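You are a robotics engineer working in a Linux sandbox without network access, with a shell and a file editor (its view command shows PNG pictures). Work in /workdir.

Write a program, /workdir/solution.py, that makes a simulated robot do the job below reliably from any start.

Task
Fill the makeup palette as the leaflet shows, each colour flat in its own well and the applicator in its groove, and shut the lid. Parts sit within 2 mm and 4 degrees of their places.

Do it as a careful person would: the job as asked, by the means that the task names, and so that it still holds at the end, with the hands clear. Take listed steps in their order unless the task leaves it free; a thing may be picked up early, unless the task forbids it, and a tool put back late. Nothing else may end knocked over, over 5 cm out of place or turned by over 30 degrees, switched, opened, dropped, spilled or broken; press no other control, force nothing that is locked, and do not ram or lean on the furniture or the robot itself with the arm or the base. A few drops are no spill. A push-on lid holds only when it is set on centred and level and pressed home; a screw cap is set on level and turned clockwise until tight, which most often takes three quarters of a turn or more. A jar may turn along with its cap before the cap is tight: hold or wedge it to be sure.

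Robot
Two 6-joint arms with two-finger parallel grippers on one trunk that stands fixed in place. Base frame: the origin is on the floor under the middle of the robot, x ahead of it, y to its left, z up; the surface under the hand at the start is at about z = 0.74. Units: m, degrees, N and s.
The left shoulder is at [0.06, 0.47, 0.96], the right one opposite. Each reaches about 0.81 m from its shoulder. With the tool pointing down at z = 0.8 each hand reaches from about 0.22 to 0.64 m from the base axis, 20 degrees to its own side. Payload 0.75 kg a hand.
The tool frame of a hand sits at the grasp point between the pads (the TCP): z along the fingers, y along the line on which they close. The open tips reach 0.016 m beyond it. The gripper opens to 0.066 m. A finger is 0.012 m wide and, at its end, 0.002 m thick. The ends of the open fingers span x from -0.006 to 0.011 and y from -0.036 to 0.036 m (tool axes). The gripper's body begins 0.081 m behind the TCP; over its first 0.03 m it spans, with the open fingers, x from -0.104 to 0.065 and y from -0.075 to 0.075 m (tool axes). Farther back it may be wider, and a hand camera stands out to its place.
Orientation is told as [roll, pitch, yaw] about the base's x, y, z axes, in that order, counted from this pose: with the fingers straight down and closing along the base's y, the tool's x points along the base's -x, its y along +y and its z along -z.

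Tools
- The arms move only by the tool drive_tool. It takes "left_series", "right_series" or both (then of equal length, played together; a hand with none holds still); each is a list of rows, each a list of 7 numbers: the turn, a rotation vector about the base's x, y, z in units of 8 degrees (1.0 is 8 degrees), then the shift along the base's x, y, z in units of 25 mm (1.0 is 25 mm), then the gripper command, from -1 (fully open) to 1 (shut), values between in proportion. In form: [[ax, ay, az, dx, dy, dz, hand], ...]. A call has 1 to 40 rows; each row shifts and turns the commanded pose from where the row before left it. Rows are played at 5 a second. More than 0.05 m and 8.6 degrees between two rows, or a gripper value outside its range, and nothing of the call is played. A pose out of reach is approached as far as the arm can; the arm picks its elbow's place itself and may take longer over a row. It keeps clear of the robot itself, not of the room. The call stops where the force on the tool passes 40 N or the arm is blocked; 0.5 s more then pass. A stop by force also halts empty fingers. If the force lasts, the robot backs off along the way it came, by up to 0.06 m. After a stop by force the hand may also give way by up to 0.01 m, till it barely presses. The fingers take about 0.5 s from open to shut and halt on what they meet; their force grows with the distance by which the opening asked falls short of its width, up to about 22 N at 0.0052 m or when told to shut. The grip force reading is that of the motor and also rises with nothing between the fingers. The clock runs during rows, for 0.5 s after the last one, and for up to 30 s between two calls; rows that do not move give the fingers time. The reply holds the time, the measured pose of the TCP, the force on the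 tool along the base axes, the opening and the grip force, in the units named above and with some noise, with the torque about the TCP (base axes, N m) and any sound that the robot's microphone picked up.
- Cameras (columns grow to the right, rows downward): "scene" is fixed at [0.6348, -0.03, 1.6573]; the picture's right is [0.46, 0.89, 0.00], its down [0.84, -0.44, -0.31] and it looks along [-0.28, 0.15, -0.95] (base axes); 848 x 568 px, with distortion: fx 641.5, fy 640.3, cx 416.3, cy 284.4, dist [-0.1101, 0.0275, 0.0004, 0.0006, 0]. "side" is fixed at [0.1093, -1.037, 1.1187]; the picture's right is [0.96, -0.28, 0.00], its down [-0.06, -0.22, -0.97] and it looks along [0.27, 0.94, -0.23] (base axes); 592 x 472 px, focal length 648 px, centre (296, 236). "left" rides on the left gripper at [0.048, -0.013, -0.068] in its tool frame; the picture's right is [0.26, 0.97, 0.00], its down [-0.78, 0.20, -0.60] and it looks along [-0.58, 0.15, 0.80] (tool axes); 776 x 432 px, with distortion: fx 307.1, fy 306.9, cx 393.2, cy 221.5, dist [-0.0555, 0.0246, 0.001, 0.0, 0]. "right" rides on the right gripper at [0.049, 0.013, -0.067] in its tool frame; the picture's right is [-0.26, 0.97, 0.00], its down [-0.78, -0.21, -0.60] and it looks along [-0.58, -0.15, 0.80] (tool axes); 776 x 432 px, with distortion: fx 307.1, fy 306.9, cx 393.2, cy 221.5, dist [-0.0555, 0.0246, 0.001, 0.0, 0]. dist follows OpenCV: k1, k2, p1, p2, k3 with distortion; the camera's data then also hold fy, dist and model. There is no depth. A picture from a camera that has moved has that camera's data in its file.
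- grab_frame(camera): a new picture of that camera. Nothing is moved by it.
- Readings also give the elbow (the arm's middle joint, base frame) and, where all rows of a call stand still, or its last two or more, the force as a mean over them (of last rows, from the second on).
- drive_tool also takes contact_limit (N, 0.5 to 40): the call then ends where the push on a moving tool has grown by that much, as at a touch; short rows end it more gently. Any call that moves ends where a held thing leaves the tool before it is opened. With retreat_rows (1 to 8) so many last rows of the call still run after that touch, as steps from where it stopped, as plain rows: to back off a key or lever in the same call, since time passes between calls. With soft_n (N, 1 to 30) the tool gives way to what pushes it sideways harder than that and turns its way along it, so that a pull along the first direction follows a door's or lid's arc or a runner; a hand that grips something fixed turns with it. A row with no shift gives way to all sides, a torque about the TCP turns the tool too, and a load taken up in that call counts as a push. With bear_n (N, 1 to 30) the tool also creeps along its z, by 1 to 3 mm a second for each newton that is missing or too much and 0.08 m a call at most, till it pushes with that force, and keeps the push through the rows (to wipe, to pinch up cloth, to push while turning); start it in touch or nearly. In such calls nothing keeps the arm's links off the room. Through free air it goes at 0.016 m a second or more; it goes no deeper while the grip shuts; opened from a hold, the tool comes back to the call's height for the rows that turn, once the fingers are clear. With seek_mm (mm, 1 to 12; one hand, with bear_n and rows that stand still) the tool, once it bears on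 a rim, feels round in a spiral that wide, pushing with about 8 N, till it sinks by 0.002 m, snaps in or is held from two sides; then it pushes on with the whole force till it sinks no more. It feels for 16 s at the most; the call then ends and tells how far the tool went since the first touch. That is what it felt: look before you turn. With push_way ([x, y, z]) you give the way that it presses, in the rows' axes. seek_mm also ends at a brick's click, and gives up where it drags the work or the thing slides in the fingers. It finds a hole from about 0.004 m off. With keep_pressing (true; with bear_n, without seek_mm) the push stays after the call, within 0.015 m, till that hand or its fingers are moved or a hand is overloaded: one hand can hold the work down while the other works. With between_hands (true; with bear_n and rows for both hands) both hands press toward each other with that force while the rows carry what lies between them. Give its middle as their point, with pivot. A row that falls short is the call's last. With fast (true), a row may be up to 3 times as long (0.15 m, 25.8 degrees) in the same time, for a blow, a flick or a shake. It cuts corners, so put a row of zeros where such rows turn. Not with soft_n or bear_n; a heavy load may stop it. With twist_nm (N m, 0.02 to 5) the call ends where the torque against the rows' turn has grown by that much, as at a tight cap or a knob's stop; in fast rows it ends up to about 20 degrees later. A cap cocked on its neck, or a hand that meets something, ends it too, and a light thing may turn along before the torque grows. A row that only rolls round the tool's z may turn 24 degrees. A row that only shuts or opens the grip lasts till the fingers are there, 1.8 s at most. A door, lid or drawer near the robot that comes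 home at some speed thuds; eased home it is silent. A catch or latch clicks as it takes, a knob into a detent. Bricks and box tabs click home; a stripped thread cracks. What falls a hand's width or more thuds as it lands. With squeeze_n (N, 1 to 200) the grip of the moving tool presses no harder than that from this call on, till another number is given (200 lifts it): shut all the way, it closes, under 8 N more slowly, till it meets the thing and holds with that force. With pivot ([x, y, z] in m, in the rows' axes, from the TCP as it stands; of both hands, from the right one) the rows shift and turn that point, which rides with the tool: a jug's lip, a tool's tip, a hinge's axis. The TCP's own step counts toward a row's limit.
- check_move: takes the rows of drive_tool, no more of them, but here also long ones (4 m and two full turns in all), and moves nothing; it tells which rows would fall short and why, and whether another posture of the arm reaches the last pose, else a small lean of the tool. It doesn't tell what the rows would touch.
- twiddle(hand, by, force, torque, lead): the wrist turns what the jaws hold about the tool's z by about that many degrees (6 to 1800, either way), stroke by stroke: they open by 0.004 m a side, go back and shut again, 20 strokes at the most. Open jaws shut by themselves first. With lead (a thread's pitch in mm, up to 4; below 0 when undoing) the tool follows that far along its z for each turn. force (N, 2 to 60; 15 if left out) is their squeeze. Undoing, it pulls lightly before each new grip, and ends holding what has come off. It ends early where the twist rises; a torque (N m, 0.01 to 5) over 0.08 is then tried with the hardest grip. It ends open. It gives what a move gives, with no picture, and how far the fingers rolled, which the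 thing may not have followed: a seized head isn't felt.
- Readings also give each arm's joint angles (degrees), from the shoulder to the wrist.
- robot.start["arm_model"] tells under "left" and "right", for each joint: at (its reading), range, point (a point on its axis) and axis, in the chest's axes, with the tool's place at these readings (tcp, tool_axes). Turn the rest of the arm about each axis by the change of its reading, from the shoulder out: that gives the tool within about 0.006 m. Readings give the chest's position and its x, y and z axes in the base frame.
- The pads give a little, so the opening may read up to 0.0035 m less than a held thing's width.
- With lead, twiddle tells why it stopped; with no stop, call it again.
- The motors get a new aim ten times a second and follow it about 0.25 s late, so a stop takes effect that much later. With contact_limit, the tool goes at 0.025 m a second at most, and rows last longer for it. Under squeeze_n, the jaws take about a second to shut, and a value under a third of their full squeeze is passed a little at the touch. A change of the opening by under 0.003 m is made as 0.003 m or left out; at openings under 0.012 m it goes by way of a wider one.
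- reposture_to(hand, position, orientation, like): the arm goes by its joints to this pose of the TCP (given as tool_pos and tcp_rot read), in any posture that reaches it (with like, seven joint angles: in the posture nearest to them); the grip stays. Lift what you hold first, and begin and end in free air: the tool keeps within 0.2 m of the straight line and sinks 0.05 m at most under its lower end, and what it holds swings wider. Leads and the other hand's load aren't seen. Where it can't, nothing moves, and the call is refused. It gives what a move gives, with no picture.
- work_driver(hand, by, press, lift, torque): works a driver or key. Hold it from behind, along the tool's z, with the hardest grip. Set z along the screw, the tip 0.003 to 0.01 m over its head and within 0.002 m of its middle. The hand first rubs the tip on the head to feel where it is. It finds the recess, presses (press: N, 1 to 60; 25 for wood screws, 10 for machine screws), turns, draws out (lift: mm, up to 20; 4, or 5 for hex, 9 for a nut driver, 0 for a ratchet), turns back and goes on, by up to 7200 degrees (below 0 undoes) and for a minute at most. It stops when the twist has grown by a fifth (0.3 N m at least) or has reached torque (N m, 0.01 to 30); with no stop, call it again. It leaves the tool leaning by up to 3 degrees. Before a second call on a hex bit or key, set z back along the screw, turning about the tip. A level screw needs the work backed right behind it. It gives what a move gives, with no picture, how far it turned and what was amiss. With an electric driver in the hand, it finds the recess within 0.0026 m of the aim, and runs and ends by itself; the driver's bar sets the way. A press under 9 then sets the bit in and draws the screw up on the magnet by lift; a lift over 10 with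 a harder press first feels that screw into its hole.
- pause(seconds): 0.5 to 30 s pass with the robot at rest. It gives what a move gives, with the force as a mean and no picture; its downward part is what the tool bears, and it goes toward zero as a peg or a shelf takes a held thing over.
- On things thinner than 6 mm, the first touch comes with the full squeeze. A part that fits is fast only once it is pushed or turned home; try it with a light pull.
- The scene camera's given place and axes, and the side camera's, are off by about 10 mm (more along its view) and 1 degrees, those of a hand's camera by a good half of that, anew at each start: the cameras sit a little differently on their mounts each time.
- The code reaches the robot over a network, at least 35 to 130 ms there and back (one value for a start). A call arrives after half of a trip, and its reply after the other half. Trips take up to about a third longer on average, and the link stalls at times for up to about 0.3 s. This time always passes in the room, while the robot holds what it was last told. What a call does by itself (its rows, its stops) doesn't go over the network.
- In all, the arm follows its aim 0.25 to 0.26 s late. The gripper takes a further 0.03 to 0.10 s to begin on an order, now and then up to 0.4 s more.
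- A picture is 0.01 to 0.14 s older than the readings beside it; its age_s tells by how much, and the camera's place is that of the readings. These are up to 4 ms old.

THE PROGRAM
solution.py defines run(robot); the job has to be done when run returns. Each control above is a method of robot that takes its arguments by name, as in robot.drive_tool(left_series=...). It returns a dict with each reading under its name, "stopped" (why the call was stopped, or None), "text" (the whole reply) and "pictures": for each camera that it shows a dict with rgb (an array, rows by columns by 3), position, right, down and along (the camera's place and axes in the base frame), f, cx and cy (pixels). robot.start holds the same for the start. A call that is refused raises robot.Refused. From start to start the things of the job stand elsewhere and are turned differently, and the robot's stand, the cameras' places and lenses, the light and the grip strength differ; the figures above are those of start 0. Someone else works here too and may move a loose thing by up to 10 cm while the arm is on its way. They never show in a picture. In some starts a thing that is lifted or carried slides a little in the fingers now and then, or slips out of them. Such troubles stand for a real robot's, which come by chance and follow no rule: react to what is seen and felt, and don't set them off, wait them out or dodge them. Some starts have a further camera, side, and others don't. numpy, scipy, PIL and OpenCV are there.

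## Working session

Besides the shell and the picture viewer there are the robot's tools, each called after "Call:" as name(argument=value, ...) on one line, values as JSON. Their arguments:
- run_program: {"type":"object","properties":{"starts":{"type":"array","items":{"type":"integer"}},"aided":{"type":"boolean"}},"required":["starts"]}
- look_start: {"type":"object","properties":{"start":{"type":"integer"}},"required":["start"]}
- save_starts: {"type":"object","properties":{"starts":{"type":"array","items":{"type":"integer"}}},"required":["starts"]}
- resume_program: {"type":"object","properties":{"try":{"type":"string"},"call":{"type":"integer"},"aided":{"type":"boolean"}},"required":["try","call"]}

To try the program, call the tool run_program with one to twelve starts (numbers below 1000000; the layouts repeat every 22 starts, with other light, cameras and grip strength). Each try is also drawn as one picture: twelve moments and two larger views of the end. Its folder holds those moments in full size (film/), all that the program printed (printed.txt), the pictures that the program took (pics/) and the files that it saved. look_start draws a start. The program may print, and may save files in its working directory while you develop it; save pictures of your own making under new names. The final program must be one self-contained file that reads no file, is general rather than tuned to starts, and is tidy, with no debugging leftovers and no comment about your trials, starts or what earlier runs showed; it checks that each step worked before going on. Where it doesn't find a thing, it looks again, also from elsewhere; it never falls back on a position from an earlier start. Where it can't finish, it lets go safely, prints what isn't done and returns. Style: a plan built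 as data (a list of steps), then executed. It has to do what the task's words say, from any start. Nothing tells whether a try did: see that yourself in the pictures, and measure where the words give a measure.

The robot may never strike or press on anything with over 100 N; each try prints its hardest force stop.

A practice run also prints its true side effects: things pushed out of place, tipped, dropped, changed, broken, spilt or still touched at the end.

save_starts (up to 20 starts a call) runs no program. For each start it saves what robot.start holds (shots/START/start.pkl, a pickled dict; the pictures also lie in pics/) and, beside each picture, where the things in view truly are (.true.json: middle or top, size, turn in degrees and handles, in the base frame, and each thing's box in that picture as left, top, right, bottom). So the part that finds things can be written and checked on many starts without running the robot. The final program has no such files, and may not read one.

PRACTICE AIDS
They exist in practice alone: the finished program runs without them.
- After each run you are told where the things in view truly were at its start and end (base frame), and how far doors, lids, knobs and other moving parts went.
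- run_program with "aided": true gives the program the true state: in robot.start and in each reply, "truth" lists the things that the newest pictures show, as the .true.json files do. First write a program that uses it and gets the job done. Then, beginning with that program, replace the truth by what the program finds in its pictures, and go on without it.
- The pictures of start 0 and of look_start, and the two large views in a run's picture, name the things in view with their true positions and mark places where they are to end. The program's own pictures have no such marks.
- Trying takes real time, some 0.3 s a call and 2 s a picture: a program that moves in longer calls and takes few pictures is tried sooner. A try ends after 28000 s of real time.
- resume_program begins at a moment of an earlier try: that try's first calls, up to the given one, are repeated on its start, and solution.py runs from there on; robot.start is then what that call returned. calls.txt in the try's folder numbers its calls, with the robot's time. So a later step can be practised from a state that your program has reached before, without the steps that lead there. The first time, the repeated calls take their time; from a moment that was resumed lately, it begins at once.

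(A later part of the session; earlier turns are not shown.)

```bash
cd /workdir; cat src/d_arm.py src/e_sight.py
```

```text
# ---------------------------------------------------------------- the arms

SHOULDER = np.array([60.0, 470.0, 960.0])
UPPER_ARM, FOREARM, HAND, BEND = 305.94, 300.0, 199.7, 11.31
JOINT_LOW, JOINT_HIGH = np.array([-160, -90, 25, -160, 16, -172]), np.array([160, 69.5, 165, 160, 122, 172])
JOINT_SPARE = np.array([2, 3, 12, 2, 2, 2])       # kept free at work, for pressing and for sane force readings
FRICTION_BAND = np.array([0.27, 0.8, 0.5, 0.2, 0.2, 0.2])      # the lead that a joint needs before it moves
STIFFNESS = 1600.0      # of the three upper joints, in N mm per degree
POINTING_DOWN = np.diag([-1.0, 1, -1])
TIP = np.array([3.8, 0, 15.5])
FULL_OPENING = 66.0


class Mishap(Exception):
    """A step didn't work out, but may be tried again."""


class Arm:
    """One arm. Joint angles are those that the motors read; tool poses are the true ones, as far as known."""

    def __init__(self, robot, name):
        self.robot, self.name, self.reading = robot, name, robot.start
        self.side = 1 if name == "right" else -1
        self.shoulder = SHOULDER * (1, -self.side, 1)
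        self.errors = np.zeros(15)      # the shoulder's shift and turn, the joints' offsets, the camera's turn
        self.stated_mount = inv(self.read_pose()) @ stated_pose(robot.start["pictures"][name])
        self.mount = self.stated_mount
        self.command, self.grip, self.clicked = None, -1.0, False
        self.sag, self.stuck = np.array([0, -1, -0.5, 0, 0, 0]), np.zeros(6, bool)

    def wrist_turn(self, joints):
        twist, pitch, roll = joints[3:]
        return rot_z(self.side * twist) @ rot_y(pitch) @ rot_z(self.side * roll)

    def forward(self, joints):
        base, shoulder, elbow = joints[:3]
        upper = rot_z(self.side * base) @ rot_y(shoulder + BEND)
        fore = upper @ rot_y(elbow - BEND)
        hand = fore @ self.wrist_turn(joints)
        return pose(self.shoulder + UPPER_ARM * upper[:, 2] + FOREARM * fore[:, 2] + HAND * hand[:, 2], hand)

    def upper_joints(self, point, place):
        """The three upper joints that bring a point, given from the elbow in the forearm's axes, to the place."""
        x, y, z = place - self.shoulder
        out, lower = np.sqrt(max(x * x + y * y - point[1] ** 2, 1)), np.hypot(point[0], point[2])
        span = np.clip(np.hypot(out, z), abs(UPPER_ARM - lower) + 1, UPPER_ARM + lower - 0.01)
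        base = np.arctan2(y, x) - np.arctan2(point[1], out)
        shoulder = np.arctan2(out, z) - np.arccos((UPPER_ARM ** 2 + span ** 2 - lower ** 2) / (2 * UPPER_ARM * span))
        elbow = np.arccos((span ** 2 - UPPER_ARM ** 2 - lower ** 2) / (2 * UPPER_ARM * lower)) - np.arctan2(point[0], point[2])
        return np.degrees([self.side * base, shoulder, elbow]) + (0, -BEND, BEND)

    def inverse(self, tool):
        base, shoulder, elbow = self.upper_joints(FOREARM * UP, tool[:3, 3] - HAND * tool[:3, 2])
        hand = (rot_z(self.side * base) @ rot_y(shoulder + elbow)).T @ tool[:3, :3]
        twist, pitch, roll = np.degrees([np.arctan2(hand[1, 2], hand[0, 2]), np.arccos(np.clip(hand[2, 2], -1, 1)),
                                         np.arctan2(hand[2, 1], -hand[2, 0])])
        return np.array([base, shoulder, elbow, self.side * twist, pitch, self.side * roll])

    def tool_at(self, joints, errors=None):
        errors = self.errors if errors is None else errors
        return nudge(errors[:6], self.shoulder) @ self.forward(joints + errors[6:12])

    def camera_at(self, joints, errors=None):
        errors = self.errors if errors is None else errors
        return self.tool_at(joints, errors) @ nudge(np.r_[0, 0, 0, errors[12:]], TIP) @ self.mount

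    def joints_for(self, tool):
        return self.inverse(inv(nudge(self.errors[:6], self.shoulder)) @ tool) - self.errors[6:12]

    def tip_at(self, joints):
        return carry(self.tool_at(joints), TIP)

    def height_of(self, point):
        return carry(self.tool, point)[2]

    def moved_to(self, joints, place):
        """The same wrist angles, with the upper joints turned so that the fingertips come to the place."""
        tip = FOREARM * UP + self.wrist_turn(joints + self.errors[6:12]) @ (TIP + HAND * UP)
        upper = self.upper_joints(tip, carry(inv(nudge(self.errors[:6], self.shoulder)), place))
        return np.r_[upper - self.errors[6:9], joints[3:]]

    def raised(self, joints, level, shift=(0, 0, 0)):
        """The joints that shift the fingertips and lift them to the level, if they are lower."""
        return self.moved_to(joints, np.maximum(self.tip_at(joints) + shift, (-np.inf, -np.inf, level)))

    def read_pose(self):
        turn = Rotation.from_euler("xyz", self.reading[self.name + "_tcp_rot"], degrees=True).as_matrix()
        return pose(1000 * np.asarray(self.reading[self.name + "_tool_pos"]), turn @ POINTING_DOWN)

    @property
    def joints(self):
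        return self.inverse(self.read_pose())

    @property
    def tool(self):
        return self.tool_at(self.joints)

    @property
    def width(self):
        return 1000 * self.reading[self.name + "_width"]

    def anchor(self):
        """Rows are steps from the commanded pose, which no reading tells: this sets it to a known one."""
        self.command, self.way = self.forward(self.joints + self.sag), np.zeros(6)
        angles = Rotation.from_matrix(self.command[:3, :3] @ POINTING_DOWN).as_euler("xyz", degrees=True)
        with suppress(self.robot.Refused):
            self.reading = self.robot.reposture_to(hand=self.name, position=list(self.command[:3, 3] / 1000),
                                                   orientation=list(angles),
                                                   like=list(self.reading[self.name + "_joint angles"]))

    def play(self, rows):
        for first in range(0, len(rows), 40):
            self.reading = self.robot.drive_tool(**{self.name + "_series": rows[first:first + 40]})
            self.clicked |= "click" in str(self.reading.get("heard"))
            if self.reading["stopped"]:
                self.command = None
                raise Mishap(f"the {self.name} arm was stopped: {self.reading['stopped']}")

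    def rows_to(self, joints):
        goal = self.forward(joints)
        turn, shift = turn_of(goal[:3, :3] @ self.command[:3, :3].T), goal[:3, 3] - self.command[:3, 3]
        count = int(max(norm(turn) / 8.3, norm(shift) / 48)) + 1
        self.command = goal
        return [[*(turn / 8 / count), *(shift / 25 / count), self.grip]] * count

    def line(self, first, last, stride=24, bulge=0.0):
        """Joint angles that lead from the first to the last, slower toward both ends.

        The fingertips go straight, but for a bulge along the base's x."""
        start, way = self.tip_at(first), self.tip_at(last) - self.tip_at(first)
        size = max(np.hypot(norm(way), 2.5 * bulge) / stride, abs(last - first).max() / 6)
        shares = 0.5 - 0.5 * np.cos(np.linspace(0, np.pi, int(1.6 * size + 2 * size ** 0.5 + 1.9))[1:])
        return [self.moved_to(first + share * (last - first), start + share * way + (bulge * np.sin(np.pi * share), 0, 0))
                for share in shares]

    def can_follow(self, path):
        low, high = np.minimum(JOINT_LOW, self.joints - 1), np.maximum(JOINT_HIGH, self.joints + 1)
        return all(np.all((low <= joints) & (joints <= high)) for joints in path)

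    def follow(self, path):
        """Goes through these joint angles, each joint's command leading by its friction."""
        if self.command is None:
            self.anchor()
        rows, previous = [], self.joints
        for joints in path:
            self.way = np.where(abs(joints - previous) > 0.02, np.sign(joints - previous), self.way)
            rows += self.rows_to(joints + self.sag + self.way * FRICTION_BAND)
            previous = joints
        self.play(rows + self.rest(1))
        short = step_of(inv(self.tool) @ self.tool_at(previous))
        if norm(short[:3]) > 25 or norm(short[3:]) > 6:
            self.command = None
            raise Mishap(f"the {self.name} arm fell short")
        bent = np.sin(np.radians(previous[4])) ** 2       # in a straight wrist, twist and roll stand in for each other
        self.sag = np.clip(self.sag + 0.6 * (previous - self.joints) * (1, 1, 1, bent, 1, bent), -2.5, 2.5)

    def go_straight(self, goal, stride=24):
        path = self.line(self.joints, self.joints_for(goal), stride)
        if not self.can_follow(path):
            raise Mishap(f"the {self.name} arm can't go straight there")
        self.follow(path)

    def rise_to(self, level):
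        """Lifts the fingertips straight up to the level, if they are lower."""
        if self.tip_at(self.joints)[2] < level - 3:
            self.follow(self.line(self.joints, self.raised(self.joints, level), 7))

    def slopes(self, point):
        """How a point on the tool moves with each of the three upper joints."""
        joints = self.joints
        return jacobian(lambda upper: carry(self.tool_at(np.r_[upper, joints[3:]]), point), joints[:3])

    def creep(self, point, step, lead=0.9):
        """A small step of a point on the tool, made with the three upper joints, which slip less than the wrist.

        No joint's command leads by more than so many degrees beyond its friction, which bounds the force."""
        start, slopes = self.joints, self.slopes(point)
        change = np.linalg.solve(slopes, step)
        if step[2] <= 0 and change[1] < 0:      # turning the shoulder back would shake the whole arm
            change = np.insert(np.linalg.solve(slopes[:2, ::2], step[:2]), 1, 0)
        change = np.r_[change * (abs(change) * norm(slopes, axis=0) > 0.3), 0, 0, 0]
        way = np.where(change == 0, self.way, np.sign(change))
        push = np.maximum(0.65 * abs(change), 0.1 * (self.stuck & (way == self.way))) * np.sign(change)
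        aim = self.inverse(self.command) + push + 0.75 * (way - self.way) * FRICTION_BAND
        aim = start + self.sag + np.clip(aim - start - self.sag, -FRICTION_BAND - lead, FRICTION_BAND + lead)
        self.play(self.rows_to(aim) + self.rest(2))
        self.way, self.stuck = way, (change != 0) & (abs(self.joints - start) < 0.03)

    def relax(self):
        """Takes all lead off the command, so that friction holds the arm where it is."""
        self.way = np.zeros(6)
        self.play(self.rows_to(self.joints + self.sag) + self.rest(1))

    def sink(self, point, goal, tolerance, gate):
        """Lowers a point on the tool to the goal, or till it rests on something, and returns what is still missing.

        It passes the height gate over the goal only while it is within tolerance sideways, and then lets itself be guided."""
        previous, idle = np.inf, 0
        for _ in range(40):
            missing = goal - carry(self.tool, point)
            aside, height = norm(missing[:2]), -missing[2]
            dbg('sink', missing, self.inverse(self.command) - self.joints - self.sag, level=2)
            may_drop = aside < tolerance or height > gate + 1.5
            idle, previous = (idle + may_drop) * (abs(height - previous) < 0.25), height
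            if height < -0.8 or (height < 0.5 and aside < 1.5 * tolerance) or idle > 5:
                break
            drop = np.clip(height, 0, max(1.3, 0.5 * (height - gate))) if may_drop else 0
            self.creep(point, np.r_[missing[:2] * (aside > tolerance or height > gate), -drop])
        return missing

    def press(self, point, level):
        """Pushes a point on the tool lightly down toward the level."""
        for _ in range(4):
            height = self.height_of(point) - level
            dbg('press', round(height, 2), self.inverse(self.command) - self.joints - self.sag, level=2)
            if height > 0.6:
                self.creep(point, (0, 0, -min(height + 1, 4)), lead=1.3)

    def rock(self, point):
        """Bears down with 2 N while leaning with 3 N to all sides in turn, so that a caught edge slides free."""
        slopes, rows = self.slopes(point), []
        for turn in range(8):
            side = rot_z(135 * turn)[:, 0]
            base, _, elbow = np.sign(np.linalg.solve(slopes, side - UP))
            lead = np.degrees(slopes.T @ (3 * side - 2 * UP)) / STIFFNESS + FRICTION_BAND[:3] * (base, 1, elbow)
            rows += self.rows_to(self.joints + self.sag + np.r_[lead, 0, 0, (-1) ** (turn // 2)]) + self.rest(2)
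        self.play(rows)

    def rest(self, count):
        return [[0, 0, 0, 0, 0, 0, self.grip]] * count

    def open_to(self, width):
        self.grip = float(np.clip(1 - 2 * width / FULL_OPENING, -1, 1))
        self.play(self.rest(4))


# ---------------------------------------------------------------- where things truly are

ARM_DOUBT = np.r_[1, 1, 1, 0.2, 0.2, 0.2, 1, 1, 1, 2, 2, 2, 0.4, 0.4, 0.4]
LOOK_DOUBT = np.array([0.25, 0.25, 0.25, 0.12, 0.12, 0.12])

Shot = namedtuple("Shot", "arm picture joints width")


class Calibration:
    """A Kalman filter over the errors of both arms and the poses of the palette and of one part."""

    def __init__(self, arms):
        self.arms, self.frames, self.doubts = arms, {}, {}
        self.slots = {"left": np.r_[0:15], "right": np.r_[15:30], "palette": np.r_[30:36], "part": np.r_[36:42]}
        self.covariance = np.diag(np.r_[ARM_DOUBT, ARM_DOUBT, np.ones(12)] ** 2)

    def expect(self, name, frame, doubt):
        """Forgets what was known of this thing's pose."""
        slot = self.slots[name]
        self.covariance[slot] = self.covariance[:, slot] = 0
        self.covariance[slot, slot], self.frames[name], self.doubts[name] = np.square(doubt), frame, doubt

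    def loosen(self, name, doubt):
        self.covariance[self.slots[name], self.slots[name]] += np.square(doubt)

    def learn(self, shot, name, fit, depth_doubt):
        """Takes in a pose that was fitted to a hand's picture. One that is far off means that the thing has moved."""
        arm, used = shot.arm, np.r_[self.slots[shot.arm.name], self.slots[name]]
        seen = inv(arm.camera_at(shot.joints)) @ fit.pose
        ray = np.r_[inv(seen)[:3, 3], 0, 0, 0] * depth_doubt
        noise = inv(0.3 * fit.information + 1e-4 * np.eye(6)) + np.diag(LOOK_DOUBT ** 2) + np.outer(ray, ray)

        def mismatch(step):
            camera = arm.camera_at(shot.joints, arm.errors + step[:15])
            return step_of(inv(self.frames[name] @ nudge(step[15:])) @ camera @ seen)

        def linearised():
            slopes = np.zeros((6, len(self.covariance)))
            slopes[:, used] = jacobian(mismatch, np.zeros(21))
            return slopes, mismatch(np.zeros(21))

        slopes, miss = linearised()
        if miss @ np.linalg.solve(slopes @ self.covariance @ slopes.T + noise, miss) > 40:
            dbg('moved', name, miss)
            self.expect(name, self.frames[name] @ nudge(miss * (1, 1, 0, 0, 0, 1)), self.doubts[name])
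            slopes, miss = linearised()
        gain = self.covariance @ slopes.T @ inv(slopes @ self.covariance @ slopes.T + noise)
        change, kept = -gain @ miss, np.eye(len(gain)) - gain @ slopes
        self.covariance = kept @ self.covariance @ kept.T + gain @ noise @ gain.T
        for each in self.arms:
            each.errors = each.errors + change[self.slots[each.name]]
        for each, frame in self.frames.items():
            self.frames[each] = frame @ nudge(change[self.slots[each]])
        return arm.camera_at(shot.joints) @ seen


def fit_mount(shots):
    """The camera's pose on the gripper, from pictures of the fingers at several openings; None if they don't show."""
    arm, shifts = shots[0].arm, grid(*[np.arange(-14, 15, 2)] * 2, np.arange(-12, 13, 4))
    views = {View(shot.picture, arm.stated_mount): partial(finger_edges, shot.width) for shot in shots}
    guesses = [guess for view, model in views.items() for guess in likely_poses(view, [np.eye(4)], model, shifts, 3, 2)]
    fits = [fit_edges(views, guess, (4, 4, 4, 0.6, 0.6, 0.6), (10, 8, 5, 3, 3), TIP) for guess in guesses]
    best = max(fits, key=lambda fit: fit.count)
    dbg('mount', [round(f.support, 2) for f in fits], step_of(best.pose))
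    return inv(best.pose) @ arm.stated_mount if best.support > 0.6 else None


class Sight:
    """Takes the pictures and keeps what they have shown."""

    def __init__(self, robot, arms, parts):
        self.robot, self.parts, self.calibration = robot, parts, Calibration(arms)
        self.scene_pose, self.gains = stated_pose(robot.start["pictures"]["scene"]), {}
        self.table, self.palette, self.palette_is_sure = None, None, False

    def shoot(self, arm):
        picture = self.robot.grab_frame(camera=arm.name)["pictures"][arm.name]
        return Shot(arm, picture, arm.inverse(stated_pose(picture) @ inv(arm.stated_mount)), arm.width)

    def view(self, shot, hidden=()):
        """The view of a hand's camera without the fingers and without these further bodies in the tool frame."""
        view = View(shot.picture, shot.arm.camera_at(shot.joints), self.gains.get(shot.arm.name, np.ones(3)))
        return view.hiding(shot.arm.tool_at(shot.joints), [*finger_hulls(shot.width), *hidden])

    def balance(self, camera, view, palette):
        """The palette's known colour tells each camera's colour cast."""
        seen = view.colour_at(palette, grid(np.arange(-86, 30, 36), (-46, -10, 26, 62), [0]))
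        if camera not in self.gains and seen is not None:
            self.gains[camera] = view.gain * PALETTE_COLOUR / seen

    # ---- the palette

    def best_palette(self, view, guesses, spread, reaches, needed):
        views = {view: partial(palette_edges, self.parts)}
        fits = [fit_edges(views, guess, spread, reaches, tolerance=0.4 + 0.4 * reaches[-1]) for guess in guesses]
        best = max(fits, key=lambda fit: fit.count * fit.support ** 2)
        dbg('palette fit', round(best.support, 2), best.count, level=2)
        return best if best.support > needed and best.count > 70 else None

    def search_palette(self, view, spread=(10, 10, 15, 1, 1, 5)):
        """Looks for the palette anywhere and turned any way."""
        searches = palette_guesses(view, self.parts, np.array([*WORK_MIDDLE, TABLE + PALETTE_HEIGHT]), 350)
        fits = (self.best_palette(view, guesses, spread, (6, 4, 3, 2), 0.7) for guesses in searches)
        return next(filter(None, fits), None)

    def expect_palette(self, frame):
        self.palette, self.palette_is_sure = levelled(frame, TABLE + PALETTE_HEIGHT), False
        self.calibration.expect("palette", self.palette, (20, 20, 0.3, 0.1, 0.1, 3))

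    def scene_view(self, register):
        """A view from the scene camera, and whether it shows the palette.

        With register the palette's known pose sets the camera's pose right, unless it has plainly moved."""
        picture = self.robot.grab_frame(camera="scene")["pictures"]["scene"]
        view, first = View(picture, self.scene_pose), self.palette is None
        fit = self.search_palette(view) if first or register else self.search_palette(view, (10, 10, 1, 0.2, 0.2, 5))
        if fit:
            self.balance("scene", view, fit.pose)
            change = None if first else step_of(inv(self.palette) @ fit.pose)
            dbg('scene palette', round(fit.support, 2), change)
            moved = first or norm(change[:2]) > (40 if register else 7) or abs(change[5]) > 4
            if moved:
                self.expect_palette(fit.pose)
            if first or (register and not moved):
                self.scene_pose = self.palette @ inv(fit.pose) @ self.scene_pose
        return View(picture, self.scene_pose, self.gains.get("scene", np.ones(3))), fit is not None

    def see_palette(self, shot, hidden=(), from_afar=False):
        """Fits the palette at or near its place. A close view may mistake one well for the next, so it looks no farther."""
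        view, expected = self.view(shot, hidden), self.palette
        fit = self.best_palette(view, [expected], (4, 4, 4, 1.5, 1.5, 1.5), (8, 5, 3, 3), 0.85)
        for reach, swing, needed in ((45, 9, 0.85), (120, 24, 0.75)) if from_afar else ((12, 6, 0.62),):
            if not fit:
                frames = [expected @ pose(rotation=rot_z(yaw)) for yaw in range(-swing, swing + 1, 3)]
                shifts = grid(*[np.arange(-reach, reach + 1, 3)] * 2, [0])
                guesses = likely_poses(view, frames, partial(palette_edges, self.parts), shifts, 3.5, 5)
                spread = (10, 10, 10, 3, 3, 3) if from_afar else (4, 4, 4, 1.5, 1.5, 1.5)
                fit = self.best_palette(view, [expected, *guesses], spread, (10, 6, 6, 3, 3), needed)
        if not fit:
            self.palette_is_sure = False
            raise Mishap("the palette is not where it was")
        self.palette_is_sure |= from_afar
        self.balance(shot.arm.name, view, fit.pose)
        self.calibration.loosen("palette", (0.2, 0.2, 0, 0, 0, 0.1))
        self.palette = self.calibration.learn(shot, "palette", fit, 0.002)
        dbg('palette', round(fit.support, 2), fit.count, step_of(inv(expected) @ self.palette), level=1 + (fit.support > 0.85 and apart(expected, self.palette) < 2))

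    # ---- the parts

    def search_part(self, view, part, centre, radius):
        """The part's pose, or None: not at a place that has proved empty, in another's well or on the leaflet."""
        barred = part.not_at + [self.palette @ other.seat for other in self.parts if other.seated is not None]
        for found in part_finds(view, part, part_guesses(view, part, centre, radius)):
            on_leaflet = self.table is not None and self.table.before_leaflet(found[None, :3, 3]) < 0
            if not on_leaflet and all(apart(found, place) > 6 for place in barred):
                return found
        return None

    def see_part(self, shot, part, first):
        """Finds a part that lies at or near where it is expected, and refines its pose look by look."""
        view, expected = self.view(shot), part.pose
        near = part_finds(view, part, near_guesses(view, part, expected))
        found = near[0] if near else self.search_part(view, part, expected[:3, 3], 120)
        if found is None:
            part.pose, part.not_at = None, [expected]
            raise Mishap(f"the {part.name} is not where it was")
        if first:
            level = min((RAIL_LEVEL, TABLE + PART_HEIGHT), key=lambda level: abs(level - found[2, 3]))
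            if abs(level - found[2, 3]) < 5 and lean_of(found) < 3 and off_palette(self.palette, found[:3, 3]) > 0:
                self.calibration.expect("part", levelled(found, level), (20, 20, 0.4, 0.3, 0.3, 20))
            else:
                self.calibration.expect("part", found, (20, 20, 10, 15, 15, 20))
        start = part.twin(found, yaw_of(self.calibration.frames["part"]))
        fit = fit_edges({view: partial(part_edges, part)}, start, (5, 5, 5, 1, 1, 3), (3, 3))
        seen = self.calibration.learn(shot, "part", fit, 0.015)
        part.pose = levelled(self.calibration.frames["part"], self.calibration.frames["part"][2, 3])
        dbg('part', part.name, round(fit.support, 2), 'found', step_of(inv(expected) @ found)[:3], 'lean', round(lean_of(found), 1), 'residual', step_of(inv(part.pose) @ seen), 'z', round(part.pose[2, 3], 1), level=1 + (fit.support > 0.8 and norm((found - expected)[:3, 3]) < 6))

    def see_held(self, shot, part, expected):
        """The held part's pose in the tool frame. It may have slid and swung, but the pads keep it in their middle."""
        tool, view = shot.arm.tool_at(shot.joints), self.view(shot)
        across, views = abs(expected[1, :3]) > 0.7, {view: partial(part_edges, part)}
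        start = tool @ expected
        starts = [pose((guess - start)[:3, 3]) @ start for guess in near_guesses(view, part, start)]
        fits = []
        for swing in (0.5, 6):
            spread = np.r_[np.where(across, 0.5, (4, 4, 2)), np.where(across, swing, (0.3, 0.3, 1.5))]
            tries = [fit_edges(views, start, spread, (10, 6, 3, 3)) for start in starts]
            fits.append(max(tries, key=lambda fit: fit.count))
        best = fits[int(fits[0].support < 0.7 and fits[1].support > fits[0].support + 0.2)]
        dbg('held', [(round(f.support, 2), f.count, step_of(inv(tool @ expected) @ f.pose)) for f in fits], level=1 + (best is fits[0] and best.support > 0.7))
        if best.support < 0.5:
            return expected
        ray = view.eye(best.pose)       # a bright rim makes a part look nearer, so a small rise is not believed
        unreal = np.clip((inv(start) @ best.pose)[2, 3], -0.8, 3)
        return inv(tool) @ best.pose @ pose(-unreal * ray / ray[2])

    def palette_view(self, shot, doubtful):
        """The shot as a view in the palette's frame; the part that is in doubt has no say in where the palette is."""
        seat = inv(shot.arm.tool_at(shot.joints)) @ self.palette @ doubtful.seat
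        self.see_palette(shot, [carry(seat, doubtful.hull(3))])
        view = self.view(shot)
        view.pose = inv(self.palette) @ view.pose
        return view


def lie_of(part, views):
    """The part's pose at its well, from several views in the palette's frame, or None; and whether it sits flat."""
    models = {view: partial(part_edges, part, sunk=True) for view in views}
    starts = [part.seat, *near_guesses(views[0], part, part.seat @ pose(3 * UP))]
    spread = (3, 3, 3, 0.1 if part.half == STICK else 6, 6, 3)
    best = max((fit_edges(models, start, spread, (10, 6, 3, 3)) for start in starts), key=lambda fit: fit.count)
    dbg('lie', part.name, round(best.support, 2), best.count, step_of(inv(part.seat) @ best.pose), 'highest', round(carry(inv(part.seat) @ best.pose, part.outline()[0])[:, 2].max(), 1))
    if best.support < 0.55 or not any(has_colour(view, part, best.pose) for view in views):
        return None, False
    offset = inv(part.seat) @ part.twin(best.pose, 0)
    if norm(offset[:2, 3]) > 2 or abs(yaw_of(offset)) > 4 or carry(offset, part.outline()[0])[:, 2].max() > 2.3:
        return best.pose, False
    return fit_edges(models, part.seat, (0.6, 0.6, 0.001, 0.001, 0.001, 1), (4, 3)).pose, True
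```

```bash
cd /workdir; cat src/f_routes.py; sed -n 1,250p src/g_job.py
```

```text
# ---------------------------------------------------------------- grasps and routes

GRIP_DEPTH, TIP_OVERHANG = 3.1, 1.1      # how far the grip lies under a top, and the fingers' corner under the grip
TRAVEL_LEVEL = RAIL_LEVEL + 22
DECK_FRONT, DECK_TOP, SHOULDER_RADIUS = 170.0, 835.0, 100.0
TILTS = (10, 18, 26, 34, 40)
HEADINGS = {ROUND: np.arange(0, 360, 10), OBLONG: np.arange(0, 360, 90), STICK: np.arange(0, 360, 180)}

# How far a route rises and draws back at its ends, whether toward the shoulder, and how far it bulges ahead.
DETOURS = sorted(grid((0, 40, 110, 180), (0, 50, 110, 180), (0, 1), (0, -50, 50, -100, 100, -160)),
                 key=lambda detour: abs(detour) @ (4, 1, 1, 0.7))

Stance = namedtuple("Stance", "arm camera_on_top tilt heading")
Grasp = namedtuple("Grasp", "strain take give target")


def grip_point(stance):
    """The place near the fingertips' lowest corner that takes hold, in the tool frame."""
    return TIP + (-4.3 if stance.camera_on_top else 4.3, 0, 0)


def hand_pose(stance, place):
    """The tool pose whose fingers lean by the tilt toward the heading, close level and have their grip at place."""
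    rotation = rot_z(stance.heading) @ rot_y(-stance.tilt) @ POINTING_DOWN @ rot_z(180 * stance.camera_on_top)
    return pose(place - rotation @ grip_point(stance), rotation)


def stances(arms, headings, tilts=TILTS):
    return [Stance(*choice) for choice in product(arms, (True, False), tilts, headings)]


def box_points(*ranges):
    points = grid(*(np.linspace(low, high, int((high - low) / 16) + 2) for low, high in ranges))
    return points[np.isclose(points[..., None], ranges).any((1, 2))]


HAND_POINTS = np.vstack([box_points((-28, 28), (-75, 75), (-100, -76)), box_points((-35, 35), (-35, 35), (-240, -100)),
                         box_points((-112, -55), (-23, 23), (-150, -103)), box_points((44, 66), (-26, 26), (-88, -66)),
                         box_points((-33, 33), (-55, 55), (-76, -45))])
FINGER_POINTS = np.vstack([grid((-1.5, 9), (-25, 0, 25), [15.5]), grid((-11, 14), (-35, 0, 35), [-12])])


class Room:
    """What the hands must keep clear of: the things on the table, the robot's trunk, the leaflet and the open lid."""

    def __init__(self, table=None, palette=None):
        self.table = table
        self.from_lid = None if palette is None else inv(lid_frame(palette, LID_OPEN))

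    def gaps(self, tool):
        """The room from the hand to the table's things, the trunk, the leaflet and the lid, and from the fingers to the lid."""
        hand, gaps = carry(tool, HAND_POINTS), np.full(5, np.inf)
        points = np.vstack([hand, carry(tool, FINGER_POINTS)])
        x, y, z = hand.T
        gaps[0] = z.min() - RAIL_LEVEL + 10
        gaps[1] = min(np.maximum(x - DECK_FRONT, z - DECK_TOP).min(),
                      np.hypot(x - SHOULDER[0], abs(y) - SHOULDER[1]).min() - SHOULDER_RADIUS)
        if self.table is not None:
            gaps[2] = self.table.before_leaflet(points)
        if self.from_lid is not None:
            beyond = abs(carry(self.from_lid, points) + (0, LID_LENGTH / 2, 0)) - (PALETTE_HALF[0], LID_LENGTH / 2, 4)
            gaps[3:] = [part.min() for part in np.split(norm(np.maximum(beyond, 0), axis=1), [len(hand)])]
        return gaps

    def tightness(self, stance, place):
        """How near the hand comes to its joints' limits and to things; infinite where it can't stand so."""
        tool = hand_pose(stance, place)
        joints = stance.arm.joints_for(tool)
        margins = np.minimum(joints - JOINT_LOW, JOINT_HIGH - joints) - JOINT_SPARE
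        gap = self.gaps(tool).min() if margins.min() > 0 else 0
        return np.inf if gap < 6 else np.square(np.maximum(13 - margins, 0) / 10).sum() + (max(28 - gap, 0) / 10) ** 2

    def strain(self, stance, place, heights=(0, 30)):
        """How awkward it is to work at these heights over the place. A camera that looks steeply down sees best."""
        slant = stance.tilt + (-28 if stance.camera_on_top else 28)
        return (slant / 22) ** 2 + np.mean([self.tightness(stance, place + height * UP) for height in heights])

    def is_easy(self, arms, part, frame, limit):
        options = stances(arms, yaw_of(frame) + HEADINGS[part.half])
        return any(self.strain(stance, frame[:3, 3]) < limit for stance in options)

    def route(self, arm, goal, load):
        """Joint angles along a clear way to the goal, kept as low as the fingers and the load's points allow."""
        ends, hanging = (arm.joints, arm.joints_for(goal)), np.vstack([FINGER_POINTS, *load])
        needed = np.minimum((18, 10, 18, 18, 18), np.minimum(self.gaps(arm.tool), self.gaps(goal)) - 3)

        def lowest(joints):
            return carry(arm.tool_at(joints), hanging)[:, 2].min()

        best, least = None, 0.6
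        for rise, retreat, homeward, bulge in DETOURS:
            backs = [(arm.shoulder - tool[:3, 3] if homeward else -tool[:3, 2]) * (1, 1, 0) for tool in (arm.tool, goal)]
            vias = [arm.raised(end, TRAVEL_LEVEL + rise, retreat * unit(back)) for end, back in zip(ends, backs)]
            floor = min(map(lowest, vias))
            across = [arm.raised(joints, 0, max(floor - lowest(joints), 0) * UP) for joints in arm.line(*vias, bulge=bulge)]
            path = arm.line(ends[0], vias[0]) + across + arm.line(vias[1], ends[1])
            if arm.can_follow(path):
                lack = np.max([(needed - self.gaps(arm.tool_at(joints))) / np.maximum(needed, 1) for joints in path])
                best, least = (path, lack) if lack < least else (best, least)
            if least <= 0:
                break
        if best is None:
            raise Mishap(f"the {arm.name} arm has no clear way")
        dbg('route', round(least, 2), rise, retreat, homeward, bulge, level=1 + (least <= 0))
        return best

    def best_grasp(self, arms, part, source, target):
        """The least awkward stances for taking the part at the source pose and setting it down at the target pose."""
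        headings, best = HEADINGS[part.half], Grasp(np.inf, None, None, target)
        for arm, camera_on_top, tilt in product(arms, (True, False), TILTS):
            options, costs, joints = [], [], []
            for frame in (source, target):
                options.append([Stance(arm, camera_on_top, tilt, yaw_of(frame) + heading) for heading in headings])
                costs.append(np.array([self.strain(stance, frame[:3, 3]) for stance in options[-1]]))
                joints.append(np.array([arm.joints_for(hand_pose(stance, frame[:3, 3])) for stance in options[-1]]))
            for tried in part.tried:
                if tried[:2] == (arm, camera_on_top):
                    costs[0] += 0.8 * (abs(wrap(yaw_of(source) + headings - tried.heading)) < 35) + 0.3 * (tilt == tried.tilt)
            swing = abs(joints[0][:, None] - joints[1]).max(2) / 90
            total = (costs[0] + abs(joints[0] - arm.joints).max(1) / 400)[:, None] + 1.5 * costs[1] + swing ** 2
            if part.half != ROUND:
                total[(headings[:, None] - headings) % 180 != 0] = np.inf
            i, j = np.unravel_index(total.argmin(), total.shape)
            if total[i, j] < best.strain:
                best = Grasp(total[i, j], options[0][i], options[1][j], target)
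        return best


# ---------------------------------------------------------------- moving about and finding things

Load = namedtuple("Load", "part stance held source")
ALL_ROUND = range(0, 360, 15)


class Bench:
    """The two arms, which move one at a time, and what is known of the things before them."""

    def __init__(self, robot):
        self.robot, self.arms = robot, [Arm(robot, "left"), Arm(robot, "right")]
        self.parts = [Part(*row) for row in LEAFLET]
        self.sight = Sight(robot, self.arms, self.parts)
        self.load, self.parked = None, set()

    @property
    def room(self):
        return Room(self.sight.table, self.sight.palette)

    def move(self, arm, goal):
        self.parked.discard(arm)
        arm.follow(self.room.route(arm, goal, [carry(self.load.held, self.load.part.hull())] if self.load else []))

    def park(self, *arms):
        for arm in arms:
            if arm not in self.parked:
                self.move(arm, hand_pose(Stance(arm, False, 0, 0), np.array([250, arm.shoulder[1], 980])))
                self.parked.add(arm)

    def travel(self, arm, goal):
        """Takes a hand to the goal by a clear way, with the other one out of the way."""
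        self.park(*(other for other in self.arms if other is not arm))
        self.move(arm, goal)

    def hover(self, options, places, sights):
        """Brings a hand to the first place or another, in the easiest stance from which its camera has the sights."""
        room, best, choice = self.room, np.inf, None
        views = {arm: View(self.robot.start["pictures"][arm.name], arm.mount).hiding(np.eye(4), finger_hulls(50))
                 for arm in self.arms}
        for place, stance in product(places, options):
            cost = room.strain(stance, place, [0]) + norm(place - places[0]) / 80
            if cost < best:
                tool, view = hand_pose(stance, place), views[stance.arm]
                cost += abs(stance.arm.joints_for(tool) - stance.arm.joints).max() / 300
                cost += 3 * (1 - sample(view.free, view.project(inv(tool), sights)[None]).mean())
            if cost < best:
                best, choice = cost, (stance, place)
        if choice is None:
            raise Mishap("no hand reaches there")
        dbg('hover', choice[0].arm.name, choice[0][1:], choice[1] - places[0], round(best, 1), level=2)
        self.travel(choice[0].arm, hand_pose(*choice))
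        return choice[0]

    def hover_over_palette(self, arms, offset, tilt):
        places = self.sight.palette[:3, 3] + offset + grid((0, -60, 60), (0, -60, 60, -120, 120), [0])
        sights = carry(self.sight.palette, grid(np.linspace(-90, 90, 7), np.linspace(-70, 70, 5), [0]))
        return self.hover(stances(arms, ALL_ROUND, [tilt]), places, sights).arm

    def scan(self):
        """Views from the hands' cameras, high over the table."""
        for y in (0, 170, -170, 320, -320):
            sights = grid((350, 450, 550), (y - 100, y, y + 100), [TABLE])
            arm = self.hover(stances(self.arms, ALL_ROUND, [34]), grid((420, 360), [y], [930]), sights).arm
            arm.open_to(FULL_OPENING)
            yield self.sight.view(self.sight.shoot(arm))

    def survey(self, register=False):
        """Looks at the whole table with the hands out of the way."""
        self.park(*self.arms)
        view, found = self.sight.scene_view(register)
        if not found and not self.sight.palette_is_sure:
            fit = next(filter(None, map(self.sight.search_palette, self.scan())), None)
            if fit is None:
                raise Mishap("the palette is nowhere to be seen")
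            self.sight.expect_palette(fit.pose)
        for part in self.parts:
            if part.seated is None and (part.pose is None or register):
                part.pose = self.sight.search_part(view, part, np.array([*WORK_MIDDLE, RAIL_LEVEL]), 400)
                dbg(part.name, None if part.pose is None else part.pose[:3, 3], level=1 + (part.pose is not None))
        rows = [part.pose[0, 3] for part in self.parts if part.pose is not None] or [self.sight.palette[0, 3]]
        last_row = self.sight.table.last_row if self.sight.table else np.median(rows) + 55
        self.sight.table = Table(view, self.sight.palette, last_row)
        return view

    def calibrate(self, arm):
        """Learns where the camera sits from the fingers, and the joints' errors from looks at the palette."""
        self.hover_over_palette([arm], (-50, -60 * arm.side, 110), 26)
        shots = []
        for width in (24, 45, FULL_OPENING):
            arm.open_to(width)
            shots.append(self.sight.shoot(arm))
        mount = fit_mount(shots)
        if mount is None:
            raise Mishap(f"the {arm.name} fingers don't show clearly")
        arm.mount = mount
        self.sight.see_palette(shots[-1], from_afar=True)
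        for offset, tilt in (((-30, -70 * arm.side, 50), 12), ((-30, -20 * arm.side, 40), 38)):
            self.hover_over_palette([arm], offset, tilt)
            self.sight.see_palette(self.sight.shoot(arm))

    def locate_palette(self):
        """Finds the palette again if it was not where it was expected."""
        if self.sight.palette_is_sure:
            return
        self.survey()
        calibrated = [arm for arm in self.arms if arm.mount is not arm.stated_mount]
        if len(calibrated) == 2:
            arm = self.hover_over_palette(calibrated, (-50, 0, 110), 26)
            arm.open_to(FULL_OPENING)
            self.sight.see_palette(self.sight.shoot(arm), from_afar=True)
            self.survey(register=True)

    def locate_part(self, part):
        self.survey()
        if part.pose is None:
            finds = (self.sight.search_part(view, part, np.r_[view.pose[:2, 3], RAIL_LEVEL], 220) for view in self.scan())
            part.pose = next((found for found in finds if found is not None), None)
        if part.pose is None:
            part.pose, part.not_at = self.sight.palette @ part.seat, []     # the next try begins with a look at its well
            raise Mishap(f"the {part.name} is nowhere to be seen")


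# ---------------------------------------------------------------- the job

# Straight walls by which the palette can be pinched: middle, direction, thickness, and the wells beside them.
WALLS = [((58, 26), 0, 8.7, {"highlighter", "blusher"}), ((58, -10), 0, 8.7, {"blusher", "bronzer"}),
         ((87.7, 8), 90, 14.0, {"blusher"}), ((87.7, -28), 90, 14.0, {"bronzer"}),
         ((-35, -66), 0, 9.8, {"applicator"}), ((35, -66), 0, 9.8, {"applicator"})]
HOOK_DEPTH, LID_FALLS = 16.0, 40.0


class Job(Bench):
    """The steps of the job. Each checks its outcome and raises Mishap where it has to be done again."""

    # ---- the palette's place

    def all_in_reach(self, palette, limit):
        room, left = Room(self.sight.table, palette), [part for part in self.parts if part.seated is None]
        return (all(room.is_easy(self.arms, part, palette @ part.seat, limit) for part in reversed(left))
                and all(room.is_easy(self.arms, part, part.pose, 9) for part in left if part.pose is not None))

    def best_pinch(self, goal):
        """The easiest wall and stance for drawing the palette to the goal: strain, wall, thickness, stance."""
        start, filled = self.sight.palette, {part.name for part in self.parts if part.seated is not None}
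        rooms, best = (self.room, Room(self.sight.table, goal)), (np.inf,)
        for middle, direction, thickness, wells in WALLS:
            wall = np.array([*middle, -GRIP_DEPTH])
            for stance in stances(self.arms, [] if wells & filled else [direction, direction + 180], TILTS[:4]):
                strain = sum(room.strain(stance._replace(heading=stance.heading + yaw_of(frame)), carry(frame, wall))
                             for room, frame in zip(rooms, (start, goal)))
                best = min(best, (strain, wall, thickness, stance), key=lambda choice: choice[0])
        return best

    def better_place(self):
        """The nearest pose of the palette, over bare table, in which all that is left to do is within easy reach."""
        start, rim = self.sight.palette, outline(PALETTE_HALF, spacing=8)[0]
        moves = grid(np.arange(-160, 41, 20), np.arange(-60, 61, 20), [0], [0], [0], (0, -12, 12))
        for limit, move in product((1.5, 3, 6), sorted(moves, key=lambda move: norm(move * (1, 1, 0, 0, 0, 2.5)))):
            way = [nudge(share * move, start[:3, 3]) @ start for share in np.linspace(0.2, 1, 5)]
            if min(self.sight.table.gap(carry(frame, rim)) for frame in way) > 9 and self.all_in_reach(way[-1], limit):
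                if self.best_pinch(way[-1])[0] < 12:
                    return way[-1]
        raise Mishap("there is no better place for the palette")

    def bring_palette_near(self):
        """Where a well can't be reached, pinches a wall of the palette and draws it along the table."""
        self.locate_palette()
        if self.all_in_reach(self.sight.palette, 6):
            return
        goal = self.better_place()
        strain, wall, thickness, stance = self.best_pinch(goal)
        dbg('shift', step_of(inv(self.sight.palette) @ goal), goal[:2, 3], round(strain, 1), wall, stance.arm.name, stance[1:])
        arm = stance.arm

        def pinching(palette, height):
            return hand_pose(stance._replace(heading=stance.heading + yaw_of(palette)), carry(palette, wall) + height * UP)

        self.travel(arm, pinching(self.sight.palette, 30))
        arm.open_to(thickness + 20)
        self.sight.see_palette(self.sight.shoot(arm))
        arm.go_straight(pinching(self.sight.palette, 11), 7)
        self.sight.see_palette(self.sight.shoot(arm))
        arm.open_to(thickness + (6 if wall[1] < -60 else 12))
        missing = arm.sink(grip_point(stance), carry(self.sight.palette, wall), 1.4, GRIP_DEPTH + 1)
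        arm.open_to(0)
        dbg('pinch', missing, arm.width)
        if missing[2] < -2 or not thickness - 4.5 < arm.width < thickness + 2:
            raise Mishap("the fingers missed the palette's wall")
        self.sight.palette_is_sure = False
        start = self.sight.palette
        for share in (0.1, 0.25, 0.5, 0.75, 1, 1):      # each leg makes up for the drag that the one before has shown
            arm.go_straight(pinching(start @ nudge(share * step_of(inv(start) @ goal)), 0.5), 5)
        arm.relax()
        arm.open_to(thickness + 5)
        arm.rise_to(TRAVEL_LEVEL)
        self.sight.expect_palette(goal)
        self.locate_palette()
        dbg('shifted', step_of(inv(goal) @ self.sight.palette))
        if apart(self.sight.palette, goal) > 15:
            raise Mishap("the palette didn't come along")

    # ---- the parts

    def fill(self, part):
        """Brings the part into its well, by way of the bare table where no one grasp will do."""
        if part.seated is not None:
            return
        self.locate_palette()
        if part.pose is None:
            self.locate_part(part)
        if apart(part.pose, self.sight.palette @ part.seat) < 8 and self.examine(part):
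            return
        for _ in range(3):
            if part.pose is None:
                self.locate_part(part)
            grasp = self.approach(part)
            self.take(part, grasp.take)
            if off_palette(self.sight.palette, grasp.target[:3, 3]) < 0:
                self.insert(part, grasp.give)
                if self.examine(part, grasp.give):
                    return
                raise Mishap(f"the {part.name} doesn't lie flat in its well")
            self.set_down(grasp.give, grasp.target)
            part.tried = []
        raise Mishap(f"the {part.name} didn't get to its well")

    def bare_spots(self, part):
        """Poses for the part on the bare table, well apart, the nearest to its way first."""
        middle, margin = (part.pose + self.sight.palette @ part.seat)[:3, 3] / 2, part.half[0] + 32
        others = [other.pose[:3, 3] for other in self.parts if other.pose is not None and other is not part]
        places, chosen = grid(np.arange(290, 560, 20), np.arange(-340, 341, 20), [TABLE + PART_HEIGHT]), []
        for place in places[norm(places - middle, axis=1).argsort()]:
            if (len(chosen) < 12 and min(self.sight.table.gap([place]), off_palette(self.sight.palette, place)) > margin
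                    and all(norm(place - other) > 80 for other in others + chosen)):
                chosen.append(place)
        return [pose(place, rot_z(yaw)) for place in chosen for yaw in range(0, 180, 180 if part.half == ROUND else 30)]

    def next_grasp(self, part):
        """The grasp that takes the part to its well, or else to a spot from where a second grasp does."""
        on_palette = off_palette(self.sight.palette, part.pose[:3, 3]) < 0
        best = self.room.best_grasp(self.arms, part, part.pose, self.sight.palette @ part.seat)
        if on_palette or best.strain > 6:
            self.survey()
            room, least = self.room, np.inf if on_palette else best.strain
            for spot in self.bare_spots(part):
                first = room.best_grasp(self.arms, part, part.pose, spot)
                total = first.strain + 3
                if total < least:
```

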